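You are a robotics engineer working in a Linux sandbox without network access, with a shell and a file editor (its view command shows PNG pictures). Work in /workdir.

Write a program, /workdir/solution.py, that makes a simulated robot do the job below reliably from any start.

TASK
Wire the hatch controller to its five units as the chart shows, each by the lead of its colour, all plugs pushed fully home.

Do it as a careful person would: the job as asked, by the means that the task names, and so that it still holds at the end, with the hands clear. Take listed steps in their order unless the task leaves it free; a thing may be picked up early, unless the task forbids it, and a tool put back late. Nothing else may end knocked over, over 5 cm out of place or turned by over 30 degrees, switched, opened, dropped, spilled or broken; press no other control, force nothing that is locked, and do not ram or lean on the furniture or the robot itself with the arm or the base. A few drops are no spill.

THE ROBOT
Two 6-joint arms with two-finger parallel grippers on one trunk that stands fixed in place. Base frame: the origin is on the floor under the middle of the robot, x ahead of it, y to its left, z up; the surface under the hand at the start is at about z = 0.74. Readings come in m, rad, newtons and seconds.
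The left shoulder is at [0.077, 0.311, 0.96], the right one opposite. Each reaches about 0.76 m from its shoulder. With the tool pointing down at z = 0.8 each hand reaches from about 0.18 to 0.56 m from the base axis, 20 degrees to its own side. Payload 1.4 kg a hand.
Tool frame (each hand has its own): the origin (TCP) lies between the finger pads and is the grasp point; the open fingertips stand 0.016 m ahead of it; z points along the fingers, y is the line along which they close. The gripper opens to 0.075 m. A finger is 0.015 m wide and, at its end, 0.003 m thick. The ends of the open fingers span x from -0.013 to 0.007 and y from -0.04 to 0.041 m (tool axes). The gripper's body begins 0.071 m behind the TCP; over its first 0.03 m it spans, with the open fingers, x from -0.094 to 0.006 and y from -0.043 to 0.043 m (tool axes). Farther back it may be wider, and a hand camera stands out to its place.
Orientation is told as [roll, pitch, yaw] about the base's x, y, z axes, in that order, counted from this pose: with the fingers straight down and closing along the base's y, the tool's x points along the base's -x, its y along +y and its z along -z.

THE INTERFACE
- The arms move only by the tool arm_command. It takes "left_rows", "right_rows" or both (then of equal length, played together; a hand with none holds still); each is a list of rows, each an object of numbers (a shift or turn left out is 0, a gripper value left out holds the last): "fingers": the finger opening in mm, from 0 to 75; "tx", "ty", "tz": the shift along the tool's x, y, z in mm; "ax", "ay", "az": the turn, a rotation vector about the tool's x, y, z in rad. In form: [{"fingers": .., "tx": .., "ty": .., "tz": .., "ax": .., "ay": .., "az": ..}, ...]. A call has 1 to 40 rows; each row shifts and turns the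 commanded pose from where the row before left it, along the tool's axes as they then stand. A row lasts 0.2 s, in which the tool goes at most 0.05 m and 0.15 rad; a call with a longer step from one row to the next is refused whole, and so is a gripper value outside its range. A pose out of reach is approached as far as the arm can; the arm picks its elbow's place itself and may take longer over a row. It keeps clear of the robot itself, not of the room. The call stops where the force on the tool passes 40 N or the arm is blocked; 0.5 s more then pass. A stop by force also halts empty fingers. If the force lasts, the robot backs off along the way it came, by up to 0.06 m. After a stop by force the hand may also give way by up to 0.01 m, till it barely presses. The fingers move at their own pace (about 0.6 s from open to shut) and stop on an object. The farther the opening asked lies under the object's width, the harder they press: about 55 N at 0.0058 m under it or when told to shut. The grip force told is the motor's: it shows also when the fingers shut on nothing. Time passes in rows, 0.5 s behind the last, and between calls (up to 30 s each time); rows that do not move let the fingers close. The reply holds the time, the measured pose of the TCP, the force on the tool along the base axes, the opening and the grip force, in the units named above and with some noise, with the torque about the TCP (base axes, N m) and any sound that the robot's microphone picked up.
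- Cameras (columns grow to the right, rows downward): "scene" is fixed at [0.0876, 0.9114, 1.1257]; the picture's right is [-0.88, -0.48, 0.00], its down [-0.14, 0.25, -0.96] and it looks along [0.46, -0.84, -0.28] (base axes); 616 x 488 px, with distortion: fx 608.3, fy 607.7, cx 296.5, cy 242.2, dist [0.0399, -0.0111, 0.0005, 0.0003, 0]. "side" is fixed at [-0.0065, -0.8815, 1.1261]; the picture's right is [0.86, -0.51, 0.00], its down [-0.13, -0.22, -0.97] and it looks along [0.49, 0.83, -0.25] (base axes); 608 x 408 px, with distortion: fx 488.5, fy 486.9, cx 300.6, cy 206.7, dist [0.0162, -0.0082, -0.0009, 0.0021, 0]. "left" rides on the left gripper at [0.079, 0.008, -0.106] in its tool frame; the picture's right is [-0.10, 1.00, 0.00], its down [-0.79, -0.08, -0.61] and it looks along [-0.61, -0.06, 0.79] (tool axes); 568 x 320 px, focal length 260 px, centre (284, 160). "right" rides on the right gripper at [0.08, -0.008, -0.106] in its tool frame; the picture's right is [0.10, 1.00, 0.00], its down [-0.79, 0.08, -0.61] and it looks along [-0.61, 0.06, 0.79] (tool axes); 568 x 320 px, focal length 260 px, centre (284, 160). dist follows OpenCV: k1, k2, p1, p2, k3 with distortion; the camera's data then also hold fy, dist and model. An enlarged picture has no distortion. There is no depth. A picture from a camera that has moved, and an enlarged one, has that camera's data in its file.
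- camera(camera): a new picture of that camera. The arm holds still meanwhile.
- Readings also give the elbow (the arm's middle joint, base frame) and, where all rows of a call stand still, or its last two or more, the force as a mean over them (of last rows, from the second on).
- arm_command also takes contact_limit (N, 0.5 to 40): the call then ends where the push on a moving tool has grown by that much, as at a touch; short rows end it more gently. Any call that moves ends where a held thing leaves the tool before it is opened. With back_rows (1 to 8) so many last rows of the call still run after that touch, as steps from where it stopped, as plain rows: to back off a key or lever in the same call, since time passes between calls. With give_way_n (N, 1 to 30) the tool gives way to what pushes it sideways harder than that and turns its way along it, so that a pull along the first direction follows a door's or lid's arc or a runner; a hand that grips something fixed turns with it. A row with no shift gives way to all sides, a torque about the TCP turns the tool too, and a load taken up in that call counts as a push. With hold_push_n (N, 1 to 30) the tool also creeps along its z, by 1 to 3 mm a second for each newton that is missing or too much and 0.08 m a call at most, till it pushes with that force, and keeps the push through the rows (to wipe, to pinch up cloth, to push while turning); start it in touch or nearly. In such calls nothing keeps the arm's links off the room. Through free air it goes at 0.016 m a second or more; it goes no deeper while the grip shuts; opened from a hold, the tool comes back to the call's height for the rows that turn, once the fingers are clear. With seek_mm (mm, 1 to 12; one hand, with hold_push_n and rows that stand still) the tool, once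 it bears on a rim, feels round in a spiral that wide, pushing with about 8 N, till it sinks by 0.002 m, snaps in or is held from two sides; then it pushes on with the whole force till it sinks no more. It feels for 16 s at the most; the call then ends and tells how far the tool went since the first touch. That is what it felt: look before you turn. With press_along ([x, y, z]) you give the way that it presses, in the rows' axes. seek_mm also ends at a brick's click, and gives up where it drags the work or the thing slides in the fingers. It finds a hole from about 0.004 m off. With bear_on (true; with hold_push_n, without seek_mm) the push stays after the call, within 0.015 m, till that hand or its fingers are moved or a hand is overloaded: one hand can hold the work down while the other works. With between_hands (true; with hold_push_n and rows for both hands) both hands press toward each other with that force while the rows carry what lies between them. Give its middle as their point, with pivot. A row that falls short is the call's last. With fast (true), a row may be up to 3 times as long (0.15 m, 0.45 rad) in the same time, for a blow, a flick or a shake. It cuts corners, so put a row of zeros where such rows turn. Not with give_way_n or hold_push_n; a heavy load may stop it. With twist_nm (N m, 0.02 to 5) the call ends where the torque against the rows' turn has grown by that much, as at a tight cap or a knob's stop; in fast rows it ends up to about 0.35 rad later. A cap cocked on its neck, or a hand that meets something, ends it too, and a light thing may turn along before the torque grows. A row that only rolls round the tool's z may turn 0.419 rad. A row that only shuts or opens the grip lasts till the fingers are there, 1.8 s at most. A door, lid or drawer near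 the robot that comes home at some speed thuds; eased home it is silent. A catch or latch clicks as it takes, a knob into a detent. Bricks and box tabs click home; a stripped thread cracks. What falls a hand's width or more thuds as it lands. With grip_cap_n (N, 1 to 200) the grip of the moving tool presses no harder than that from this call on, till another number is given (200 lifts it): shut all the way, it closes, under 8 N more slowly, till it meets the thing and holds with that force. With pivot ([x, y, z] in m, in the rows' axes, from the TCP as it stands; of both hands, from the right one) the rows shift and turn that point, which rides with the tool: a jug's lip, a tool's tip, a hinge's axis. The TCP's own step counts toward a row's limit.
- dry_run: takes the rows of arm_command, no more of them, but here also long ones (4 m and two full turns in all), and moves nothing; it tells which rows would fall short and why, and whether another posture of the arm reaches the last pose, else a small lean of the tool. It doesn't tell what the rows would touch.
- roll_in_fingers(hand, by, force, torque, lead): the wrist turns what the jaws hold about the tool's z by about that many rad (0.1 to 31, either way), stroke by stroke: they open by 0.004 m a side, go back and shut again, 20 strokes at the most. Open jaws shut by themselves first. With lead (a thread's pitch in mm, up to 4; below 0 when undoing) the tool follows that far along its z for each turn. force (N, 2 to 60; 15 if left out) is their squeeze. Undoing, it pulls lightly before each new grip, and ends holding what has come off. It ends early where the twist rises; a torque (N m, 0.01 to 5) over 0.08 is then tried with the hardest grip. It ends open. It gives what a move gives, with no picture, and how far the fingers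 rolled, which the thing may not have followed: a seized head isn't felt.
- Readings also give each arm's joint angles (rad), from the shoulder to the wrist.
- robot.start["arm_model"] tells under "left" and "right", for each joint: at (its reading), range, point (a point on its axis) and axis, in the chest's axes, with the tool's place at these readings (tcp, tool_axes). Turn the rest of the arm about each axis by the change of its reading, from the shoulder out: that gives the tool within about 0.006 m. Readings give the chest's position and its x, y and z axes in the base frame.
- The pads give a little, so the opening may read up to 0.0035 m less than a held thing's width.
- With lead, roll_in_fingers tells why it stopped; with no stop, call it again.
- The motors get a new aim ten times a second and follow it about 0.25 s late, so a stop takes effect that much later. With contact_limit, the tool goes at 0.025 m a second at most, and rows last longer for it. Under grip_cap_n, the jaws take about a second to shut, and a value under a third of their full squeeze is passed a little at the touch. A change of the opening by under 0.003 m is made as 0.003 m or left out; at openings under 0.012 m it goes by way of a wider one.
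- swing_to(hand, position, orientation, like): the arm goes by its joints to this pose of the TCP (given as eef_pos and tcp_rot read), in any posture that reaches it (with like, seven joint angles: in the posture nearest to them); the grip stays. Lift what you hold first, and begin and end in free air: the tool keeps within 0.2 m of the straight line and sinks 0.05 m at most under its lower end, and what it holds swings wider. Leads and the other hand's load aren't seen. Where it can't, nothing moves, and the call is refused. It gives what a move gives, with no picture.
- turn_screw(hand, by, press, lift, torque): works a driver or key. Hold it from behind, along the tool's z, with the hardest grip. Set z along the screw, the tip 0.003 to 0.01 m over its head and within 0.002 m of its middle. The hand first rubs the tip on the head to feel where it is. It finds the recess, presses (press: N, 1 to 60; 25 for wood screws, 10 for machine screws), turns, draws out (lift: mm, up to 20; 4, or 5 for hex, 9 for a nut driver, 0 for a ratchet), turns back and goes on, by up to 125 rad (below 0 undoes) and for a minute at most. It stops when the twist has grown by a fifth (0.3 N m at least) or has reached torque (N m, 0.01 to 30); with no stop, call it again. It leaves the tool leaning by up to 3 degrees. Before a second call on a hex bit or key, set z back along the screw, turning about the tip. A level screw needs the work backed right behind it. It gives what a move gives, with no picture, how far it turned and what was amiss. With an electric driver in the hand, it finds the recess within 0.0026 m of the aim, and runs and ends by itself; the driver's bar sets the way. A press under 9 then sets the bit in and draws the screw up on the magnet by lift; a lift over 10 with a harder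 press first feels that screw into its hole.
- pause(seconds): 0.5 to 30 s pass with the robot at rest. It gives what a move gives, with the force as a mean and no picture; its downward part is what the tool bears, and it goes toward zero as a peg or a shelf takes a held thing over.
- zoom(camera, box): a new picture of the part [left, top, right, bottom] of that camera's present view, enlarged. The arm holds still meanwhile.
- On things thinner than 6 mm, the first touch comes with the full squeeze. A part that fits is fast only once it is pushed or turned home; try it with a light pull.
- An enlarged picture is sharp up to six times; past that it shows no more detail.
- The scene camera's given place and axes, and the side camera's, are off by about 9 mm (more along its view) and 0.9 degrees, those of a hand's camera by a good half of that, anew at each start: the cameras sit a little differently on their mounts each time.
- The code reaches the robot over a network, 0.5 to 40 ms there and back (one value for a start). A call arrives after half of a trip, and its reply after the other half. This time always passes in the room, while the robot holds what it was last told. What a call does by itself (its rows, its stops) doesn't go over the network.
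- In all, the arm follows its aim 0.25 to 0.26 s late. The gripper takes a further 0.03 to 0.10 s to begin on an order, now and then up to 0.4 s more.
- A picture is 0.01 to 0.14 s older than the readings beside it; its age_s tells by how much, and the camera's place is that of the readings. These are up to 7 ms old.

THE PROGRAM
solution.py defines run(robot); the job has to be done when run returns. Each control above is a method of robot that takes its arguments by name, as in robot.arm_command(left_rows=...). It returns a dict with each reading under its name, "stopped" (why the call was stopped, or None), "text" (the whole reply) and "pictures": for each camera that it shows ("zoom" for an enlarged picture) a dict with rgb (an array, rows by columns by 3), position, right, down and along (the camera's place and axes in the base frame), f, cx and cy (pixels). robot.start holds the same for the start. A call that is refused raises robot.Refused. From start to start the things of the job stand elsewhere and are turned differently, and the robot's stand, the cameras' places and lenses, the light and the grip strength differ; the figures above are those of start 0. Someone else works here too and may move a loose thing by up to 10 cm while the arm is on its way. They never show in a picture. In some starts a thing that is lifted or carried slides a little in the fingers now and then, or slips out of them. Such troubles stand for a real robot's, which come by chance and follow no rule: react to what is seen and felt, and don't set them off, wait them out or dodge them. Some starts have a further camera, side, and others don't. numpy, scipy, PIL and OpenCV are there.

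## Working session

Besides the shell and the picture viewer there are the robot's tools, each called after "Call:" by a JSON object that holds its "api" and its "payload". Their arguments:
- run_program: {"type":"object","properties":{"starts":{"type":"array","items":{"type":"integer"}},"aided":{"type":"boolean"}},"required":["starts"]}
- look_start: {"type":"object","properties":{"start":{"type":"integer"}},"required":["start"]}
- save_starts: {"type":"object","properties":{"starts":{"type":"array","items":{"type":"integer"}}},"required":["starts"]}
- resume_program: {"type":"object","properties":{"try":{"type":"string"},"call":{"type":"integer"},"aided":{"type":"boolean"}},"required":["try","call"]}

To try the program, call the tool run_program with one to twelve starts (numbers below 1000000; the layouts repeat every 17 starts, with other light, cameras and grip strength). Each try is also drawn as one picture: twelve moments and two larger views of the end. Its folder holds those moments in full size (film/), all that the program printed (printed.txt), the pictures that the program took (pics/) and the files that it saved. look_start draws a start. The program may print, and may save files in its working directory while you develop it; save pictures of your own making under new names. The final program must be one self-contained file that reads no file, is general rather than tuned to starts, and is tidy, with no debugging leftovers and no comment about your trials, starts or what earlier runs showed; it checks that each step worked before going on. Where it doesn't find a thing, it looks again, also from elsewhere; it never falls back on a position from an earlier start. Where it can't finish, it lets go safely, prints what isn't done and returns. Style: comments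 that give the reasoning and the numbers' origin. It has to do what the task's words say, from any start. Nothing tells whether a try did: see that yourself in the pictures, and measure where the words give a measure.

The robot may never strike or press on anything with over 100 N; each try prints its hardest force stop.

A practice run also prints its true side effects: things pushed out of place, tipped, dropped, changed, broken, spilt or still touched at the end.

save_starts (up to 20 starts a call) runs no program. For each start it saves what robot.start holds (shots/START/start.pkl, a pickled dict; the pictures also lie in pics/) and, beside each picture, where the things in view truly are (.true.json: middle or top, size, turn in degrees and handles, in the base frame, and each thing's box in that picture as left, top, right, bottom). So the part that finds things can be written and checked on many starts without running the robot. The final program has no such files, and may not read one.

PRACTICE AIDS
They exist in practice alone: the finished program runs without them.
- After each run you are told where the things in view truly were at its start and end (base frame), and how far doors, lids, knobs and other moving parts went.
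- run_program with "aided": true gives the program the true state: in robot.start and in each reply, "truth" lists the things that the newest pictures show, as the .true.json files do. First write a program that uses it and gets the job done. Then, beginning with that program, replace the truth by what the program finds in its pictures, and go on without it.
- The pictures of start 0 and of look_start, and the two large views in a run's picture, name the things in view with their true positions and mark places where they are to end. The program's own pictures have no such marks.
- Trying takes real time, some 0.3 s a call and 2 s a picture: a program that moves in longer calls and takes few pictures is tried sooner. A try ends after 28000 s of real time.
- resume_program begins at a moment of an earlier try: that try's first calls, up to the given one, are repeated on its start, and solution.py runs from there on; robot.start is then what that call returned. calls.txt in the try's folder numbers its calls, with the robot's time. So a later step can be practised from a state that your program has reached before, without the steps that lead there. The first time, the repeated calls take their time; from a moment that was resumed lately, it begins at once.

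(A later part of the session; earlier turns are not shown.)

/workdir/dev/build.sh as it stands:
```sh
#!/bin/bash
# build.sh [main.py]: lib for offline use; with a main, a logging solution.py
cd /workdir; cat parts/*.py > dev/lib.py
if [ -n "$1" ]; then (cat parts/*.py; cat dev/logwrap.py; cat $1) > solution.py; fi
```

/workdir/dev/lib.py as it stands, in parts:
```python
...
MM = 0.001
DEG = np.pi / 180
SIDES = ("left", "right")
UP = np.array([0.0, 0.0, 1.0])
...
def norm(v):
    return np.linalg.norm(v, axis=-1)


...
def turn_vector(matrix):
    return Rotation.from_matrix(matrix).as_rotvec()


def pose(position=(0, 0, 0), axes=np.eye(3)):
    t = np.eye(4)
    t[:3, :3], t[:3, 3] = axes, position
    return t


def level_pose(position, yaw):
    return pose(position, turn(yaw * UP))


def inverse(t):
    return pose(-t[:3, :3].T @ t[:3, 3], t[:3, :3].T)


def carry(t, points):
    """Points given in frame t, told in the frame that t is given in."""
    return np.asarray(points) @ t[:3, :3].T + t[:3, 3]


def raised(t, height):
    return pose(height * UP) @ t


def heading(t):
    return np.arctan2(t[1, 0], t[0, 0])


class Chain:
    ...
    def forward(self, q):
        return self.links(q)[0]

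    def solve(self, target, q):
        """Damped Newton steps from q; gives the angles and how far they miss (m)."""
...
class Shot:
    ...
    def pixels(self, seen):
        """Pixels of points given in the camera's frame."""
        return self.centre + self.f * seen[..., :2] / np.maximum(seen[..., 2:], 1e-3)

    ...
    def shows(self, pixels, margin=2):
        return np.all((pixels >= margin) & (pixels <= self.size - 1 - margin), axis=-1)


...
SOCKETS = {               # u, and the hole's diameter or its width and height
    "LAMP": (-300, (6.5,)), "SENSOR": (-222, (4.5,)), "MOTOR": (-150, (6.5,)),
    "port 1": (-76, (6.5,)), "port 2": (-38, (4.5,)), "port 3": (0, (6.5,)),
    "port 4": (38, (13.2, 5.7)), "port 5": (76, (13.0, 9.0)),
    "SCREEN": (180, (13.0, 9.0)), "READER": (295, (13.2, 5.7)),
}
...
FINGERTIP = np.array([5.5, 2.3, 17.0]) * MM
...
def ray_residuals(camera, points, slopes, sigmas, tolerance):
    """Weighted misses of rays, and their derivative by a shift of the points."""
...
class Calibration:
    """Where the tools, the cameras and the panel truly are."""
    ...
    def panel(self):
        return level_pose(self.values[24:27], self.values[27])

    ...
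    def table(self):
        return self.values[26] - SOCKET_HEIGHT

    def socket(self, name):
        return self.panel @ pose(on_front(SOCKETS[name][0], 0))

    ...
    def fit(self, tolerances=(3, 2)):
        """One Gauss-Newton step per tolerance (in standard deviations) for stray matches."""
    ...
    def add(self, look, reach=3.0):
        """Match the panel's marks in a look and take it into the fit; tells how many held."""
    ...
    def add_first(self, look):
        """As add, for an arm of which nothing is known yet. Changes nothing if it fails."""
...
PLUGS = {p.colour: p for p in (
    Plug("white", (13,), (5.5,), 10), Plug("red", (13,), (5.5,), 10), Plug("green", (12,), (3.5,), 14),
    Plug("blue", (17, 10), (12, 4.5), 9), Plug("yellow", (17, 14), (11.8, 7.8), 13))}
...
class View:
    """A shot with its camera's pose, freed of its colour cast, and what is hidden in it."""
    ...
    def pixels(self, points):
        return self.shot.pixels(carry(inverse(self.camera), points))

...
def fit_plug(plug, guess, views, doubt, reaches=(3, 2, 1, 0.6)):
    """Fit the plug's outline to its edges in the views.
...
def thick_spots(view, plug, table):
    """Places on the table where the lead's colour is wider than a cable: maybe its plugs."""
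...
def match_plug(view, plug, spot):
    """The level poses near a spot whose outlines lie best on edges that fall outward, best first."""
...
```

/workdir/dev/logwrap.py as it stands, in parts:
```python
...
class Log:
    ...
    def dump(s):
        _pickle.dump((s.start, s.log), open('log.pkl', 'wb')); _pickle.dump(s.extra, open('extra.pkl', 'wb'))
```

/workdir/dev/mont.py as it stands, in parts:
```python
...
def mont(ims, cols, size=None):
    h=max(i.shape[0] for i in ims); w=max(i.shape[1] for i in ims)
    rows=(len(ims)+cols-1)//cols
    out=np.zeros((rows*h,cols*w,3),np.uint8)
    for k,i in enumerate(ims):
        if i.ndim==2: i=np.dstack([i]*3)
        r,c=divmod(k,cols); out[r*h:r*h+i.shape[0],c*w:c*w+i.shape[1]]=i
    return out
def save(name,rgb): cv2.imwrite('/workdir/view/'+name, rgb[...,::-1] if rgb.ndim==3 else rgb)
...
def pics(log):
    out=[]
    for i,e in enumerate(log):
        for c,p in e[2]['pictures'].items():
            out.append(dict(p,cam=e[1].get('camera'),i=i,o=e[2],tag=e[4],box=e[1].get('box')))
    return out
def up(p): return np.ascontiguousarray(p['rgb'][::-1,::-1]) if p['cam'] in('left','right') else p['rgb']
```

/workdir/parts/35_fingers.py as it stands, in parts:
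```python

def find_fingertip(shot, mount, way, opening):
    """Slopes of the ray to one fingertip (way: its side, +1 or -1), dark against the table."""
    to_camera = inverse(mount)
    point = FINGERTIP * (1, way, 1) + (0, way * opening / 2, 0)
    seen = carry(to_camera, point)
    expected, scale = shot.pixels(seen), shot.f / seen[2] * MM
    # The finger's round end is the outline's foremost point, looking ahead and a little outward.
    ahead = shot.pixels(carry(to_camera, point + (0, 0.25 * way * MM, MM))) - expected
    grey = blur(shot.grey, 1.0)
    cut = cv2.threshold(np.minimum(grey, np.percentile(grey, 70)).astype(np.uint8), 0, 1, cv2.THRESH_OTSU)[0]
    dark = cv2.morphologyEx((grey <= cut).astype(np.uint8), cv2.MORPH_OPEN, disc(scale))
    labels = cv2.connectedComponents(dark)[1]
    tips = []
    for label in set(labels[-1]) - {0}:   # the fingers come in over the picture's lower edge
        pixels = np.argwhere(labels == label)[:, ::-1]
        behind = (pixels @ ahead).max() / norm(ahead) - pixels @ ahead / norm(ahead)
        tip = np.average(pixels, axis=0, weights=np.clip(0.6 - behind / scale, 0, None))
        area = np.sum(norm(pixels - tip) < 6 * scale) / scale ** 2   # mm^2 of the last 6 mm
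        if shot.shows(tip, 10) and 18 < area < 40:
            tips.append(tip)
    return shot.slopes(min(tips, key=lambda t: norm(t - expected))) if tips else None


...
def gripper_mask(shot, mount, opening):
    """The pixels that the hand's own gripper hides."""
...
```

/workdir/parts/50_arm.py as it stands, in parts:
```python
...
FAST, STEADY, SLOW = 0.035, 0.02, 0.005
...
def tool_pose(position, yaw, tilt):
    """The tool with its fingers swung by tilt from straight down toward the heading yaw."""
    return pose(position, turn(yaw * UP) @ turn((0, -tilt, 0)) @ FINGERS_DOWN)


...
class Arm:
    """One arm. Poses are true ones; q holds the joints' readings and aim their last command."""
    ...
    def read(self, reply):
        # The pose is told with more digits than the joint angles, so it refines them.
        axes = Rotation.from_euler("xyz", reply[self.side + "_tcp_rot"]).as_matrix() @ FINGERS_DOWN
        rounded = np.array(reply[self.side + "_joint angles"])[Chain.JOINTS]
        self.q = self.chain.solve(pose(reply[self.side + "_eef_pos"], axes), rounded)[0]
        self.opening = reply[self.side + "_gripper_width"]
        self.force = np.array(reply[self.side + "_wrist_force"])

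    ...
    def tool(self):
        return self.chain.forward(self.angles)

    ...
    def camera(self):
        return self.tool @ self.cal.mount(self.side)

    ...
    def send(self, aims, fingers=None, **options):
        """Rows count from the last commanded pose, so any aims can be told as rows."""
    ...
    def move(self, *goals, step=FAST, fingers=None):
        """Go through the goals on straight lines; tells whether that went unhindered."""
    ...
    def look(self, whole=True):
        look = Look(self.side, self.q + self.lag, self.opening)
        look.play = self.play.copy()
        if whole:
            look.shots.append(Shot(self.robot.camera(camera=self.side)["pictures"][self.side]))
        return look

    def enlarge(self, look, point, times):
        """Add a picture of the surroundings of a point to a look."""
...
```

```bash
cd /workdir && cat >> parts/50_arm.py <<'EOF'

    def set_fingers(self, opening):
        self.send([self.aim], opening)

    def view(self, look, shot):
        return View(shot, self.cal.camera(look), gripper_mask(shot, self.cal.mount(self.side), look.opening))

    def measure_fingertips(self):
        """Tie the camera to the fingers. It needs a plain ground behind them; tells whether it held."""
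        mount, points, rays = self.cal.mount(self.side), [], []
        for opening in (60 * MM, 16 * MM):
            self.set_fingers(opening)
            for way in (-1, 1):
                points.append(FINGERTIP * (1, way, 1) + (0, way * self.opening / 2, 0))
                shot = self.enlarge(self.look(False), carry(self.tool, points[-1] - (5 * MM, 0, 5 * MM)), 5)
                rays.append(find_fingertip(shot, mount, points[-1]))
                if rays[-1] is None:
                    return False
        # Four rays fix the camera's three shifts with room to spare, so a false tip shows as a misfit.
        found = np.array(points), np.array(rays), np.full(4, 0.2 * MM / norm(mount[:3, 3]))
        miss, by_point = ray_residuals(mount, *found, 1e3)
        jac = by_point.reshape(-1, 3)
        if np.abs(miss - jac @ np.linalg.lstsq(jac, miss, rcond=None)[0]).max() > 3:
            return False
        self.cal.fingertips[self.side] = found
        self.cal.fit((30, 5, 2))
        return True
EOF
python3 - <<'EOF'
p='/workdir/parts/35_fingers.py'; s=open(p).read()
s=s.replace('''def find_fingertip(shot, mount, way, opening):
    """Slopes of the ray to one fingertip (way: its side, +1 or -1), dark against the table."""
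    to_camera = inverse(mount)
    point = FINGERTIP * (1, way, 1) + (0, way * opening / 2, 0)
''','''def find_fingertip(shot, mount, point):
    """Slopes of the ray to the fingertip at a point of the tool's frame, dark against the table."""
    to_camera, way = inverse(mount), np.sign(point[1])
''')
open(p,'w').write(s)
EOF
cat > dev/exp_common.py <<'EOF'


def sight(a, near=None, reach=3.0, zooms=1):
    k = a.look(); cal = a.cal
    seen = [n for n in SOCKETS if a.frame.shows(a.frame.pixels(carry(inverse(a.camera), cal.socket(n)[:3, 3])), 10)]
    if seen and zooms:
        p = a.tool[:3, 3] if near is None else near
        n = min(seen, key=lambda n: norm(cal.socket(n)[:3, 3] - p)); a.enlarge(k, cal.socket(n)[:3, 3], 2.2)
    n = cal.add(k, reach); a.play = k.play.copy()
    return k
def survey(r, cal, arms):
    for a, sg in zip(arms, (1, -1)):
        known = False; r.tag = 'tips'
        for x, y, yaw in [(0.30, 0.42, 20), (0.27, 0.36, 0), (0.33, 0.48, 40)]:
            a.move(tool_pose((x, sg * y, 0.85), sg * yaw * DEG, 0), fingers=0.06)
            ok = a.measure_fingertips(); print('tips', ok, end='; ')
            if ok: break
        for i, (x, y, z, yaw, tilt) in enumerate([(0.33, 0.13, 0.92, -8, 35), (0.36, 0.24, 0.85, -25, 20), (0.35, 0.2, 0.86, 15, 45), (0.37, -0.06, 0.86, 0, 30), (0.34, 0.25, 1.0, 0, 8)]):
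            r.tag = 'survey'
            a.move(tool_pose((x, sg * y, z), sg * yaw * DEG, tilt * DEG), fingers=[0.02, 0.02, 0.06, 0.02, 0.02][i])
            k = a.look(); v = a.frame.pixels(carry(inverse(cal.camera(k)), [cal.values[24], a.tool[1, 3], 0.776]))[1]
            for u in (142, 426): a.enlarge(k, carry(a.camera, a.frame.rays(np.array([u, v]))), 2)
            n = cal.add(k, 6) and cal.add(k) if known else cal.add_first(k)
            known = known or n > 0; print(a.side, n, end='; ')
        a.move(park(sg))
    print('panel', cal.values[24:27] / MM, cal.values[27] / DEG)
def park(sg): return tool_pose((0.36, sg * 0.36, 0.88), -sg * 70 * DEG, 35 * DEG)
def truths(r):
    P = {}
    for o in [r.start] + [e[2] for e in r.log]:
        for t in o.get('truth', []):
            if t['name'].endswith('plug'): P[tuple(t['centre'])] = (t['name'].split()[0], np.array(t['centre']), (t['yaw'] + 90) * DEG)
    return list(P.values())
TIP = np.array([6.0, 0, 17.0]) * MM
def grasp_pose(plug, place, tilt=33 * DEG, clear=0.5 * MM):
    T = tool_pose(carry(place, plug.middle) - UP * (plug.height / 2 - clear), heading(place), tilt)
    return T @ pose(-TIP)
def six(T): return np.r_[T[:3, 3] / MM, turn_vector(T[:3, :3]) / DEG]
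def spy(r, other, point, tag):
    t = r.tag; r.tag = ('spy', tag)
    other.enlarge(other.look(False), point, 6); r.tag = t
def locate(r, a, plug, rough):
    k = sight(a); r.tag = 'locate'; v = a.view(k, a.enlarge(k, rough, 3.5))
    sp = thick_spots(v, plug, a.cal.table)
    if not sp: return None
    T0 = match_plug(v, plug, min(sp, key=lambda s: norm(s - rough)))[0][1]
    T, sup, cnt = fit_plug(plug, T0, [v], [.02, .02, .002, .02, .02, .2])
    print('  loc', six(T), round(sup, 2), cnt, 'dz', round((T[2, 3] - plug.height / 2 - a.cal.table) / MM, 2), len(k.marks))
    r.extra.append(('locate', plug.colour, len(r.log) - 1, v.camera, T, a.tool, a.opening))
    return T
def in_hand(r, a, plug, held, k=None):
    k = k or a.look(False); r.tag = 'held'; sh = a.enlarge(k, carry(a.tool @ held, plug.middle), 4.5)
    v = View(sh, a.camera, np.zeros(sh.grey.shape, np.uint8))
    T, sup, cnt = fit_plug(plug, a.tool @ held, [v], [.0015, .0005, .0008, .01, .06, .02])
    r.extra.append(('held', plug.colour, len(r.log) - 1, v.camera, T, a.tool, a.opening, held))
    new = inverse(a.tool) @ T; print('  held', six(inverse(held) @ new), round(sup, 2), cnt)
    return new
def pick(r, a, other, plug, rough, yaw):
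    place = level_pose(rough, yaw) @ pose(-plug.middle)
    a.move(raised(a.tool, max(0.87 - a.tool[2, 3], 0)), raised(grasp_pose(plug, place), 0.11), raised(grasp_pose(plug, place), 0.05), fingers=plug.width + 0.012)
    place = locate(r, a, plug, rough)
    a.move(raised(grasp_pose(plug, place), 0.025), step=STEADY)
    place = locate(r, a, plug, carry(place, plug.middle))
    G = grasp_pose(plug, place); a.move(G, step=SLOW)
    print('  at grasp', (a.tool[:3, 3] - G[:3, 3]) / MM, a.force)
    spy(r, other, place[:3, 3], 'down')
    a.set_fingers(0); held = inverse(a.tool) @ place; print('  width', a.opening / MM, r.log[-1][2][a.side + '_grasp_force'])
    held[1, 3] = 0
    h1 = in_hand(r, a, plug, held)
    a.move(pose((-0.01, 0, 0.03)) @ a.tool, step=STEADY)
    h2 = in_hand(r, a, plug, held); spy(r, other, (a.tool @ h2)[:3, 3], 'lifted')
    return held, h2
def state(a, held, name): return six(inverse(a.cal.socket(name)) @ a.tool @ held)
def before(a, plug, held, name, gap):
    """tool pose with the nose tip gap before the socket"""
    return a.cal.socket(name) @ pose((-plug.nose - gap, 0, 0)) @ inverse(held)
def align(r, a, other, plug, held0, held, name):
    a.move(before(a, plug, held, name, 0.03), step=STEADY)
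    for gap in (0.012, 0.004):
        a.move(before(a, plug, held, name, gap), step=SLOW); p = state(a, held, name)
        r.tag = 'align'; k = sight(a, a.cal.socket(name)[:3, 3]); held = in_hand(r, a, plug, held0, k)
        print('  align', p, '->', state(a, held, name), len(k.marks))
    spy(r, other, a.cal.socket(name)[:3, 3], 'aligned')
    return held
EOF
cat > dev/exp1.py <<'EOF'
def run(robot):
    r = Log(robot)
    try:
        cal = Calibration(r.start); arms = [Arm(r, cal, s) for s in SIDES]
        survey(r, cal, arms); P = truths(r); own = int(r.start['left_eef_pos'][2] * 1e4) % 2
        for i, col, name in [(0, 'white', 'LAMP'), (0, 'blue', 'port 4'), (1, 'green', 'port 2')]:
            a, other, plug = arms[i], arms[1 - i], PLUGS[col]; own = 1 - own
            if i: other.move(raised(other.tool, 0.05), park(1))
            c, p, y = max([v for v in P if v[0] == col], key=lambda v: v[1][1]); print(col, name, 'own' if own else 'seek', p, round(y / DEG))
            held0, held = pick(r, a, other, plug, p, y)
            held = align(r, a, other, plug, held0, held, name)
            a.move(before(a, plug, held, name, -0.002), step=SLOW); print('  in', state(a, held, name), a.force)
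            spy(r, other, cal.socket(name)[:3, 3], 'in'); d = cal.panel[:3, 0]; r.tag = 'push'
            if own:
                T = a.chain.forward(a.aim)
                for s in np.arange(4, 41, 4):
                    o = a.send([a.chain.solve(pose(d * s * MM) @ T, a.aim)[0]])
                    print('  push', s, state(a, held, name), a.force, (a.aim - a.q) * 1e3, 'click' in o['text'], o['stopped'])
                    if a.force[0] < -30 or o['stopped']: break
                a.send([a.q + a.sag])
            else:
                o = a.send([a.aim] * 2, hold_push_n=26, seek_mm=3, press_along=(a.chain.forward(a.aim)[:3, :3].T @ a.chain.forward(a.q)[:3, :3] @ a.tool[:3, :3].T @ d).tolist())
                print('  seek', state(a, held, name), a.force, o['stopped'], o['time_s'] - r.log[-3][2]['time_s']); print(o['text'][:600]); a.aim = a.q.copy()
            o = a.send([a.aim]); print('  rest', state(a, held, name), a.force)
            in_hand(r, a, plug, held0); spy(r, other, cal.socket(name)[:3, 3], 'pushed')
            a.set_fingers(plug.width + 0.012); print('  open', state(a, held, name), a.force)
            G = pose((-0.01, 0, 0.05)) @ a.tool; a.move(G, step=STEADY); print('  off', (a.tool[:3, 3] - G[:3, 3]) / MM)
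            k = sight(a); r.tag = 'after'; a.enlarge(k, cal.socket(name)[:3, 3], 4); r.extra.append(('after', col, len(r.log) - 1, a.camera, cal.socket(name), a.tool, a.opening))
            spy(r, other, cal.socket(name)[:3, 3], 'after')
        r.extra.append(('cal', cal.values.copy()))
    except Exception: _tb.print_exc()
    finally: r.dump()
EOF
cat dev/exp_common.py dev/exp1.py > /tmp/main.py; dev/build.sh /tmp/main.py; python3 -c "import solution"
```

```text
(no output)
```

Call:
{"api": "run_program", "payload": {"starts": [0,3,8,11], "aided": true}}

```text
start 0: the program ran to its end; ended at 79 s after 93 calls; force stops 0; side effects: none; picture: runs/006_start0/film.png
truly, at the start (base frame, m): red lead middle [0.741, -0.307, 0.743]; red plug middle [0.621, -0.303, 0.746], turned 119.0 degrees; red plug middle [0.65, -0.356, 0.746], turned 119.0 degrees; green lead middle [0.275, -0.258, 0.742]; green plug middle [0.371, -0.203, 0.746], turned -75.0 degrees; green plug middle [0.386, -0.26, 0.746], turned -75.0 degrees; white lead middle [0.287, 0.197, 0.742]; white plug middle [0.376, 0.253, 0.746], turned -75.0 degrees; white plug middle [0.395, 0.197, 0.746], turned -74.0 degrees; yellow lead middle [0.736, 0.397, 0.743]; yellow plug middle [0.633, 0.437, 0.747], turned 84.0 degrees; yellow plug middle [0.627, 0.378, 0.747], turned 84.0 degrees; blue lead middle [0.299, 0.0, 0.742]; blue plug middle [0.399, 0.035, 0.745], turned -84.0 degrees; blue plug middle [0.407, -0.023, 0.745], turned -87.0 degrees
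truly, at the end (base frame, m): red lead middle [0.741, -0.307, 0.743]; red plug middle [0.621, -0.303, 0.746], turned 119.0 degrees; red plug middle [0.65, -0.356, 0.746], turned 119.0 degrees; green lead middle [0.275, -0.258, 0.742]; green plug middle [0.371, -0.203, 0.746], turned -75.0 degrees; green plug middle [0.386, -0.26, 0.746], turned -75.0 degrees; white lead middle [0.335, 0.263, 0.748]; white plug middle [0.483, 0.3, 0.777], turned -89.0 degrees; white plug middle [0.401, 0.199, 0.747], turned -102.0 degrees; yellow lead middle [0.736, 0.397, 0.743]; yellow plug middle [0.633, 0.437, 0.747], turned 84.0 degrees; yellow plug middle [0.627, 0.378, 0.747], turned 84.0 degrees; blue lead middle [0.299, 0.0, 0.742]; blue plug middle [0.399, 0.035, 0.745], turned -84.0 degrees; blue plug middle [0.407, -0.023, 0.745], turned -87.0 degrees; wiring chart middle [0.719, -0.014, 0.873], turned -87.0 degrees
  0.05] 0.54 44
  held [-0.75  0.19 -0.2   0.02 -0.5   0.28] 0.61 51
  align [-22.2    0.41  -0.29   0.22   0.08  -0.41] -> [-22.52   1.08   0.83   0.26  -1.54  -0.27] 10
  held [-0.6   0.2  -0.28  0.01 -0.38  0.35] 0.6 50
  align [-13.89  -0.62  -0.64   0.19  -0.16  -0.19] -> [-13.99  -0.1   -0.76   0.15  -0.06  -0.11] 10
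  in [-10.1   -0.47   0.38  -0.04   0.33   0.01] [-6.5 -0.2  4.2]
  seek [-3.53  0.87  2.93 -0.56 16.06  0.11] [-15.3  -1.2   2.8] None 13.0
time_s: 75.8
left_eef_pos: [0.4849, 0.301, 0.797]
left_tcp_rot: [-0.031, -0.326, 0.04]
left_wrist_force: [-15.3, -1.2, 2.8]
left_mean force: [-14.61, -0.53, 5.98]
left_moment: [0.05, -0.08, 0.04]
left_gripper_width: 0.0113
left_grasp_force: 55.1
left_joint angles: [-0.014, 0.632, 0.0, 1.742, 0.442, 1.548, 0.024]
left_elbow: [0.2358, 0.302, 1.173]
right_eef_pos: [0.3507, -0.3648, 0.8812]
right_tcp_rot: [0.023, -0.614, 1.222]
right_wrist_force: [-0.2, 0.8, -0.1]
right_mean force: [-1.59, 1.54, -0.15]
right_moment: [-0.03, 0.0, 0.0]
right_gripper_width: 0.0203
right_grasp_force: 0.2
right_joint a
  rest [-3.53  0.87  2.93 -0.56 16.06  0.11] [-16.   -0.7   3.6]
  held [-0.37  0.09 -0.24  0.03 -0.87  0.11] 0.54 45
  open [-2.03 -1.79  3.65 -1.33 15.69 -0.15] [-14.8  -1.4   5.3]
  off [51.79  4.5  21.14]
blue port 4 own [0.4  0.04 0.74] 6
Traceback (most recent call last):
  File "solution.py", line 1020, in run
    held0, held = pick(r, a, other, plug, p, y)
                  ~~~~^^^^^^^^^^^^^^^^^^^^^^^^^
  File "solution.py", line 986, in pick
    a.move(raised(a.tool, max(0.87 - a.tool[2, 3], 0)), raised(grasp_pose(plug, place), 0.11), raised(grasp_pose(plug, place), 0.05), fingers=plug.width + 0.012)
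    ~~~~~~^^^^^^^^^^^^^^^^^^^^^^^^^^^^^^^^^^^^^^^^^^^^^^^^^^^^^^^^^^^^^^^^^^^^^^^^^^^^^^^^^^^^^^^^^^^^^^^^^^^^^^^^^^^^^^^^^^^^^^^^^^^^^^^^^^^^^^^^^^^^^^^^^^^^^^^
  File "solution.py", line 862, in move
    if path is None or self.send(self.aims_along(path), fingers)["stopped"]:
                       ~~~~~~~~~^^^^^^^^^^^^^^^^^^^^^^^^^^^^^^^^
  File "solution.py", line 843, in send
    reply = self.robot.arm_command(**{self.side + "_rows": rows}, **options)
  File "solution.py", line 920, in g
    t = _time.time(); o = f(**k)
                          ~^^^^^
Refused: row 1 steps farther than a row can; nothing moved

start 3: the program ran to its end; ended at 113 s after 155 calls; force stops 1, the hardest at 40 N; side effects: none; picture: runs/006_start3/film.png
truly, at the start (base frame, m): red lead middle [0.504, -0.538, 0.743]; red plug middle [0.438, -0.451, 0.746], turned 54.0 degrees; red plug middle [0.402, -0.499, 0.746], turned 54.0 degrees; green lead middle [0.28, -0.229, 0.742]; green plug middle [0.361, -0.153, 0.746], turned -62.0 degrees; green plug middle [0.389, -0.206, 0.746], turned -62.0 degrees; white lead middle [0.275, 0.243, 0.743]; white plug middle [0.378, 0.21, 0.746], turned -124.0 degrees; white plug middle [0.345, 0.16, 0.746], turned -124.0 degrees; yellow lead middle [0.625, 0.382, 0.743]; yellow plug middle [0.522, 0.424, 0.747], turned 83.0 degrees; yellow plug middle [0.515, 0.365, 0.747], turned 83.0 degrees; blue lead middle [0.296, 0.043, 0.742]; blue plug middle [0.404, 0.06, 0.745], turned -97.0 degrees; blue plug middle [0.397, 0.0, 0.745], turned -97.0 degrees
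truly, at the end (base frame, m): red lead middle [0.504, -0.538, 0.743]; red plug middle [0.438, -0.451, 0.746], turned 54.0 degrees; red plug middle [0.402, -0.499, 0.746], turned 54.0 degrees; green lead middle [0.28, -0.229, 0.742]; green plug middle [0.361, -0.153, 0.746], turned -62.0 degrees; green plug middle [0.389, -0.206, 0.746], turned -62.0 degrees; white lead middle [0.275, 0.243, 0.743]; white plug middle [0.378, 0.21, 0.746], turned -124.0 degrees; white plug middle [0.345, 0.16, 0.746], turned -124.0 degrees; yellow lead middle [0.625, 0.382, 0.743]; yellow plug middle [0.522, 0.424, 0.747], turned 83.0 degrees; yellow plug middle [0.515, 0.365, 0.747], turned 83.0 degrees; blue lead middle [0.332, -0.068, 0.744]; blue plug middle [0.427, -0.076, 0.746], turned -98.0 degrees; blue plug middle [0.387, -0.016, 0.745], turned -45.0 degrees; wiring chart middle [0.662, -0.053, 0.873], turned -89.0 degrees
0.27   0.17  -0.17] -> [-21.42   1.07   0.18   0.29   0.31   0.05] 14
  held [-0.84  0.11  0.3   0.41 -0.07 -0.11] 0.79 80
  align [-11.11  -0.77   1.33  -0.3   -0.13   0.15] -> [-11.39  -0.94   1.18  -0.25  -0.23   0.15] 14
  in [-9.42  1.52 -0.02  0.09  0.26 -0.27] [-4.8  5.4  0.1]
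  seek [ 3.1  -9.07 18.34  5.17 10.26 -3.49] [-10.8   2.7  11.7] None 18.599999999999994
time_s: 102.0
left_eef_pos: [0.4439, -0.0892, 0.8139]
left_tcp_rot: [0.115, -0.392, -0.091]
left_wrist_force: [-10.8, 2.7, 11.7]
left_mean force: [-12.99, 7.54, 6.78]
left_moment: [-0.18, -0.06, 0.11]
left_gripper_width: 0.0158
left_grasp_force: 53.1
left_joint angles: [0.846, 1.365, 0.0, 0.281, 1.285, 1.923, 0.742]
left_elbow: [0.2442, 0.0912, 1.0139]
left hand out of reach, approached as far as the arm can: row 2 (row 2: the arm is stretched; short by 0.0 m and 0.0 rad)
right_eef_pos: [0.3545, -0.3578, 0.8848]
right_tcp_rot: [0.012, -0.609, 1.252]
right_wrist_force: [-0.7, 0.9, -0.7]
right_m
  rest [-5.98  0.96  2.09  7.68 12.7  -3.25] [-11.5   4.4   6.6]
  held [-0.65  0.13  0.43 -0.91 -0.88  0.25] 0.65 66
  open [-4.03 -1.85 -0.31  7.09 12.19 -2.93] [-8.  -0.5  7.6]
  off [ 10.   0. -50.]
green port 2 own [ 0.36 -0.15  0.75] 28
  loc [ 383.09 -146.16  739.67   -0.02    0.08   27.85] 1.0 65 dz -1.93 19
  loc [ 382.71 -146.22  739.75   -0.04   -0.     27.65] 1.0 53 dz -1.86 5
  at grasp [14.12  5.09 72.35] [ 0.7 -0.3  0. ]
  width 0.0 36.9
  held [-0.19  2.07  0.16  0.02  0.03 -0.13] 1.0 51
  held [-0.29  2.06  0.2  -0.01  0.32 -0.11] 1.0 50
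Traceback (most recent call last):
  File "solution.py", line 1021, in run
    held = align(r, a, other, plug, held0, held, name)
  File "solution.py", line 1006, in align
    a.move(before(a, plug, held, name, gap), step=SLOW); p = state(a, held, name)
    ~~~~~~^^^^^^^^^^^^^^^^^^^^^^^^^^^^^^^^^^^^^^^^^^^^^
  File "solution.py", line 862, in move
    if path is None or self.send(self.aims_along(path), fingers)["stopped"]:
                       ~~~~~~~~~^^^^^^^^^^^^^^^^^^^^^^^^^^^^^^^^
  File "solution.py", line 843, in send
    reply = self.robot.arm_command(**{self.side + "_rows": rows}, **options)
  File "solution.py", line 920, in g
    t = _time.time(); o = f(**k)
                          ~^^^^^
Refused: row 1 steps farther than a row can; nothing moved

start 8: the program ran to its end; ended at 16 s after 24 calls; force stops 0; side effects: none; picture: runs/006_start8/film.png
truly, at the start (base frame, m): red lead middle [0.734, -0.316, 0.743]; red plug middle [0.625, -0.319, 0.746], turned 108.0 degrees; red plug middle [0.643, -0.376, 0.746], turned 108.0 degrees; green lead middle [0.221, -0.184, 0.741]; green plug middle [0.329, -0.16, 0.746], turned -93.0 degrees; green plug middle [0.326, -0.219, 0.746], turned -93.0 degrees; white lead middle [0.289, 0.19, 0.743]; white plug middle [0.375, 0.19, 0.746], turned -73.0 degrees; white plug middle [0.392, 0.133, 0.746], turned -73.0 degrees; yellow lead middle [0.53, 0.457, 0.743]; yellow plug middle [0.442, 0.49, 0.747], turned 55.0 degrees; yellow plug middle [0.407, 0.441, 0.747], turned 55.0 degrees; blue lead middle [0.233, 0.033, 0.742]; blue plug middle [0.339, 0.057, 0.745], turned -93.0 degrees; blue plug middle [0.336, -0.002, 0.745], turned -93.0 degrees; wiring chart middle [0.642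, 0.082, 0.873], turned -90.0 degrees
truly, at the end (base frame, m): red lead middle [0.734, -0.316, 0.743]; red plug middle [0.625, -0.319, 0.746], turned 108.0 degrees; red plug middle [0.643, -0.376, 0.746], turned 108.0 degrees; green lead middle [0.221, -0.184, 0.741]; green plug middle [0.329, -0.16, 0.746], turned -93.0 degrees; green plug middle [0.326, -0.219, 0.746], turned -93.0 degrees; white lead middle [0.289, 0.19, 0.743]; white plug middle [0.375, 0.19, 0.746], turned -73.0 degrees; white plug middle [0.392, 0.133, 0.746], turned -73.0 degrees; yellow lead middle [0.53, 0.457, 0.743]; yellow plug middle [0.442, 0.49, 0.747], turned 55.0 degrees; yellow plug middle [0.407, 0.441, 0.747], turned 55.0 degrees; blue lead middle [0.233, 0.033, 0.742]; blue plug middle [0.339, 0.057, 0.745], turned -93.0 degrees; blue plug middle [0.336, -0.002, 0.745], turned -93.0 degrees; wiring chart middle [0.642, 0.082, 0.873], turned -90.0 degrees
tips True; left 31; left 21; left 19; left 23; Traceback (most recent call last):
  File "solution.py", line 1015, in run
    survey(r, cal, arms); P = truths(r); own = int(r.start['left_eef_pos'][2] * 1e4) % 2
    ~~~~~~^^^^^^^^^^^^^^
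  File "solution.py", line 946, in survey
    a.move(tool_pose((x, sg * y, z), sg * yaw * DEG, tilt * DEG), fingers=[0.02, 0.02, 0.06, 0.02, 0.02][i])
    ~~~~~~^^^^^^^^^^^^^^^^^^^^^^^^^^^^^^^^^^^^^^^^^^^^^^^^^^^^^^^^^^^^^^^^^^^^^^^^^^^^^^^^^^^^^^^^^^^^^^^^^^
  File "solution.py", line 862, in move
    if path is None or self.send(self.aims_along(path), fingers)["stopped"]:
                       ~~~~~~~~~^^^^^^^^^^^^^^^^^^^^^^^^^^^^^^^^
  File "solution.py", line 843, in send
    reply = self.robot.arm_command(**{self.side + "_rows": rows}, **options)
  File "solution.py", line 920, in g
    t = _time.time(); o = f(**k)
                          ~^^^^^
           ~~~~~~~~~~~~^^
Refused: row 1 steps farther than a row can; nothing moved

start 11: the program ran to its end; ended at 16 s after 24 calls; force stops 0; side effects: none; picture: runs/006_start11/film.png
truly, at the start (base frame, m): red lead middle [0.559, -0.415, 0.743]; red plug middle [0.451, -0.402, 0.746], turned 99.0 degrees; red plug middle [0.46, -0.461, 0.746], turned 99.0 degrees; green lead middle [0.15, -0.187, 0.714]; green plug middle [0.249, -0.147, 0.747], turned -86.0 degrees; green plug middle [0.254, -0.208, 0.746], turned -86.0 degrees; white lead middle [0.301, 0.16, 0.743]; white plug middle [0.409, 0.189, 0.746], turned -90.0 degrees; white plug middle [0.405, 0.126, 0.746], turned -93.0 degrees; yellow lead middle [0.719, 0.285, 0.743]; yellow plug middle [0.63, 0.351, 0.747], turned 69.0 degrees; yellow plug middle [0.608, 0.295, 0.747], turned 69.0 degrees; blue lead middle [0.296, -0.033, 0.742]; blue plug middle [0.403, -0.018, 0.745], turned -97.0 degrees; blue plug middle [0.392, -0.076, 0.745], turned -99.0 degrees; wiring chart middle [0.672, -0.093, 0.873], turned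 -88.0 degrees
truly, at the end (base frame, m): red lead middle [0.559, -0.415, 0.743]; red plug middle [0.451, -0.402, 0.746], turned 99.0 degrees; red plug middle [0.46, -0.461, 0.746], turned 99.0 degrees; green lead middle [0.15, -0.187, 0.714]; green plug middle [0.249, -0.147, 0.747], turned -86.0 degrees; green plug middle [0.254, -0.208, 0.746], turned -86.0 degrees; white lead middle [0.301, 0.16, 0.743]; white plug middle [0.409, 0.189, 0.746], turned -90.0 degrees; white plug middle [0.405, 0.126, 0.746], turned -93.0 degrees; yellow lead middle [0.719, 0.285, 0.743]; yellow plug middle [0.63, 0.351, 0.747], turned 69.0 degrees; yellow plug middle [0.608, 0.295, 0.747], turned 69.0 degrees; blue lead middle [0.296, -0.033, 0.742]; blue plug middle [0.403, -0.018, 0.745], turned -97.0 degrees; blue plug middle [0.392, -0.076, 0.745], turned -99.0 degrees; wiring chart middle [0.672, -0.093, 0.873], turned -88.0 degrees
tips True; left 31; left 16; left 17; left 27; Traceback (most recent call last):
  File "solution.py", line 1015, in run
    survey(r, cal, arms); P = truths(r); own = int(r.start['left_eef_pos'][2] * 1e4) % 2
    ~~~~~~^^^^^^^^^^^^^^
  File "solution.py", line 946, in survey
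    a.move(tool_pose((x, sg * y, z), sg * yaw * DEG, tilt * DEG), fingers=[0.02, 0.02, 0.06, 0.02, 0.02][i])
    ~~~~~~^^^^^^^^^^^^^^^^^^^^^^^^^^^^^^^^^^^^^^^^^^^^^^^^^^^^^^^^^^^^^^^^^^^^^^^^^^^^^^^^^^^^^^^^^^^^^^^^^^
  File "solution.py", line 862, in move
    if path is None or self.send(self.aims_along(path), fingers)["stopped"]:
                       ~~~~~~~~~^^^^^^^^^^^^^^^^^^^^^^^^^^^^^^^^
  File "solution.py", line 843, in send
    reply = self.robot.arm_command(**{self.side + "_rows": rows}, **options)
  File "solution.py", line 920, in g
    t = _time.time(); o = f(**k)
                          ~^^^^^
           ~~~~~~~~~~~~^^
Refused: row 1 steps farther than a row can; nothing moved
```

```bash
cd /workdir && for s in 0 3; do grep -v -E "^(left_|right_|time_s| +File|    |Trace)" runs/006_start$s/printed.txt | cut -c1-200 | head -32; done; python3 - <<'EOF'
import sys; sys.path.insert(0,'dev')
from mont import *
for st in (0,3):
    s,l=run(6,st)
    for e in l:
        if 'seek_mm' in e[1] or e[2].get('stopped'): print([t for t in e[2]['text'].split('\n') if not t.startswith(('left_','right_','chest'))], e[2]['stopped'])
s,l=run(6,0); P=[p for p in pics(l) if p['tag'] in('held','after') or p['tag'][0]=='spy']
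print([p['tag'] for p in P])
save('a.png',cv2.resize(mont([up(p) for p in P[:12]],3),None,fx=.85,fy=.85,interpolation=cv2.INTER_AREA))
EOF
```

```text
tips True; left 31; left 17; left 17; left 24; left 25; tips True; right 31; right 27; right 16; right 24; right 25; panel [506.54  15.   774.64] 1.7663830161803007
white LAMP seek [0.38 0.25 0.75] 15
  loc [382.98 267.53 744.75  -0.21   0.65  16.98] 0.98 116 dz -0.35 9
  loc [383.34 267.41 744.8   -0.     0.66  16.84] 0.99 101 dz -0.5 9
  at grasp [-1.71 -1.78 -0.3 ] [0.6 0.4 4. ]
  width 11.299999999999999 55.2
  held [-0.5   0.24 -0.44  0.01  0.33  0.31] 0.56 46
  held [-0.13  0.17 -0.46  0.03  0.92  0.05] 0.54 44
  held [-0.75  0.19 -0.2   0.02 -0.5   0.28] 0.61 51
  align [-22.2    0.41  -0.29   0.22   0.08  -0.41] -> [-22.52   1.08   0.83   0.26  -1.54  -0.27] 10
  held [-0.6   0.2  -0.28  0.01 -0.38  0.35] 0.6 50
  align [-13.89  -0.62  -0.64   0.19  -0.16  -0.19] -> [-13.99  -0.1   -0.76   0.15  -0.06  -0.11] 10
  in [-10.1   -0.47   0.38  -0.04   0.33   0.01] [-6.5 -0.2  4.2]
  seek [-3.53  0.87  2.93 -0.56 16.06  0.11] [-15.3  -1.2   2.8] None 13.0
  rest [-3.53  0.87  2.93 -0.56 16.06  0.11] [-16.   -0.7   3.6]
  held [-0.37  0.09 -0.24  0.03 -0.87  0.11] 0.54 45
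  open [-2.03 -1.79  3.65 -1.33 15.69 -0.15] [-14.8  -1.4   5.3]
  off [51.79  4.5  21.14]
blue port 4 own [0.4  0.04 0.74] 6
Refused: row 1 steps farther than a row can; nothing moved
tips False; tips True; left 28; left 17; left 13; left 26; left 21; tips True; right 29; right 21; right 18; right 21; right 23; panel [464.88 -49.41 771.82] -0.15869417875378986
white LAMP own [0.38 0.21 0.75] -34
  loc [401.82 202.73 740.75  -0.03   0.25 -33.9 ] 0.97 106 dz -1.49 14
  loc [379.44 217.72 741.01   0.59  -0.52 146.11] 0.96 68 dz -1.26 11
  at grasp [-5.66  4.91 26.19] [-1.8 -1.   1.1]
  width 0.0 41.2
  held [ 0.22  2.59  0.27 -0.   -0.12 -0.22] 0.96 68
  held [-1.74 -0.41  0.7   0.    5.6   0.94] 0.03 2
  held [-1.6  -0.51  0.64 -0.    5.21  1.18] 0.04 3
  align [-92.7  -31.31   0.45  -6.99   1.8  147.02] -> [-92.82 -31.33   0.39  -6.52   1.62 147.31] 16
  held [-0.63 -0.32  0.28  0.    2.35  0.76] 0.04 3
  align [-92.82 -31.33   0.39  -6.52   1.62 147.31] -> [-93.75 -30.97   0.04  -2.85   0.53 146.98] 18
  in [-93.75 -30.97   0.04  -2.85   0.53 146.98] [ 1.4  1.2 -0.2]
  push 4 [-93.99 -30.92   0.02  -2.66   0.55 146.99] [-5.   0.7 -0.6] [ 5.8   3.3  -8.16  9.63  9.69  3.92] False None
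  push 8 [-90.62 -31.62   0.59  -2.84   0.53 146.99] [-3.2  0.3  0.4] [  2.28   8.26 -12.29  11.76   7.16   1.22] False None
  push 12 [-87.04 -32.41   1.33  -2.84   0.57 147.03] [-3.4  0.7 -0.4] [  0.4   11.68 -12.47   9.17   5.27  -2.23] False None
  push 16 [-82.97 -33.21   1.36  -2.83   0.55 147.  ] [-3.4 -0.9  0.2] [ -0.91  11.12 -11.46   9.11   4.15  -4.28] False None
  push 20 [-79.48 -32.24   0.79  -2.67   0.39 147.03] [-3.8 -0.4  0.8] [  0.76  10.59 -12.75   8.69   4.38  -2.47] False None
  push 24 [-75.31 -32.69   0.65  -2.56   0.35 147.04] [-3.3  0.1  1.1] [ -1.08   8.8  -10.31   7.03   0.99  -3.88] False None
  push 28 [-70.88 -31.59   1.17  -2.73   0.18 147.13] [-2.5 -1.1  0.4] [  1.14  11.43 -11.65   7.92   0.8   -2.39] False None
  push 32 [-66.71 -31.91   1.33  -2.76   0.13 147.16] [-2.9 -0.4  1. ] [ -0.35  11.69 -11.26   8.16  -1.82  -3.84] False None
  push 36 [-62.59 -30.6    0.33  -2.58  -0.01 147.2 ] [-4.  -0.6  0.5] [  2.42   8.01 -10.23   8.08  -0.12  -0.97] False None
  push 40 [-58.73 -31.1    1.36  -2.72   0.03 147.19] [-3.2  0.1  0.2] [  1.13  12.38 -11.42   7.07  -0.11  -2.49] False None
  rest [-58.58 -31.13   1.39  -2.77   0.05 147.28] [-1.1  0.1 -0.7]
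  held [-0.68 -0.8   0.13 -0.    1.28  1.01] 0.22 16
  open [-58.58 -31.05   1.48  -2.76   0.   147.23] [-0.9 -0.9 -0.6]
  off [ 0.31 -0.06  1.21]
blue port 4 seek [0.4  0.06 0.74] -7
  loc [429.44  58.8  738.81  -0.03   0.46  -6.98] 1.0 126 dz -1.85 22
  loc [429.02  59.   738.74  -0.14   0.87  -6.94] 0.99 114 dz -1.76 17
  at grasp [-2.24 -0.37 -0.27] [1.2 1.2 2.2]
  width 15.8 53.5
['time_s: 75.8', "left joints allow a turn about the tool's z of: [2.094, -2.094]", 'the left tool went since the first touch: [0.0055, 0.0001, 0.0062]'] None
['time_s: 102.0', 'left hand out of reach, approached as far as the arm can: row 2 (row 2: the arm is stretched; short by 0.0 m and 0.0 rad)', "left joints allow a turn about the tool's z of: [0.0, -1.222]", 'the left tool went since the first touch: [0.0026, -0.0019, 0.0038]', 'head pan, tilt: [-0.003, 1.054]'] None
['time_s: 107.5', "right joints allow a turn about the tool's z of: [2.269, -2.094]", 'the left wrist leant on something, up to 30 N', 'head pan, tilt: [-0.003, 1.054]', 'stops so far: 1, the hardest at 40 N', 'stopped in row 16 (left hand): the force on the tool passed its limit at 40 N (the readings are from after the stop) (forearm on the other arm); the commanded pose is now the measured one'] stopped in row 16 (left hand): the force on the tool passed its limit at 40 N (the readings are from after the stop) (forearm on the other arm); the commanded pose is now the measured one
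['time_s: 109.2', "right joints allow a turn about the tool's z of: [2.269, -2.094]", 'the right forearm leant on something, up to 9 N', 'head pan, tilt: [-0.003, 1.054]', 'stops so far: 2, the hardest at 40 N', 'stopped in row 5 (right hand): the arm was blocked (arm near the other arm); the commanded pose is now the measured one'] stopped in row 5 (right hand): the arm was blocked (arm near the other arm); the commanded pose is now the measured one
['time_s: 110.4', "right joints allow a turn about the tool's z of: [2.269, -2.094]", 'head pan, tilt: [-0.003, 1.054]', 'stops so far: 3, the hardest at 40 N', 'stopped in row 2 (left hand): the arm was blocked (arm near the other arm); the commanded pose is now the measured one'] stopped in row 2 (left hand): the arm was blocked (arm near the other arm); the commanded pose is now the measured one
['time_s: 112.0', "right joints allow a turn about the tool's z of: [2.269, 0.0]", 'head pan, tilt: [-0.003, 1.054]', 'stops so far: 4, the hardest at 40 N', 'stopped in row 1 (left hand): the arm was blocked (arm near the other arm); the commanded pose is now the measured one'] stopped in row 1 (left hand): the arm was blocked (arm near the other arm); the commanded pose is now the measured one
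[('spy', 'down'), 'held', 'held', ('spy', 'lifted'), 'held', 'held', ('spy', 'aligned'), ('spy', 'in'), 'held', ('spy', 'pushed'), 'held', 'after', ('spy', 'after')]
```

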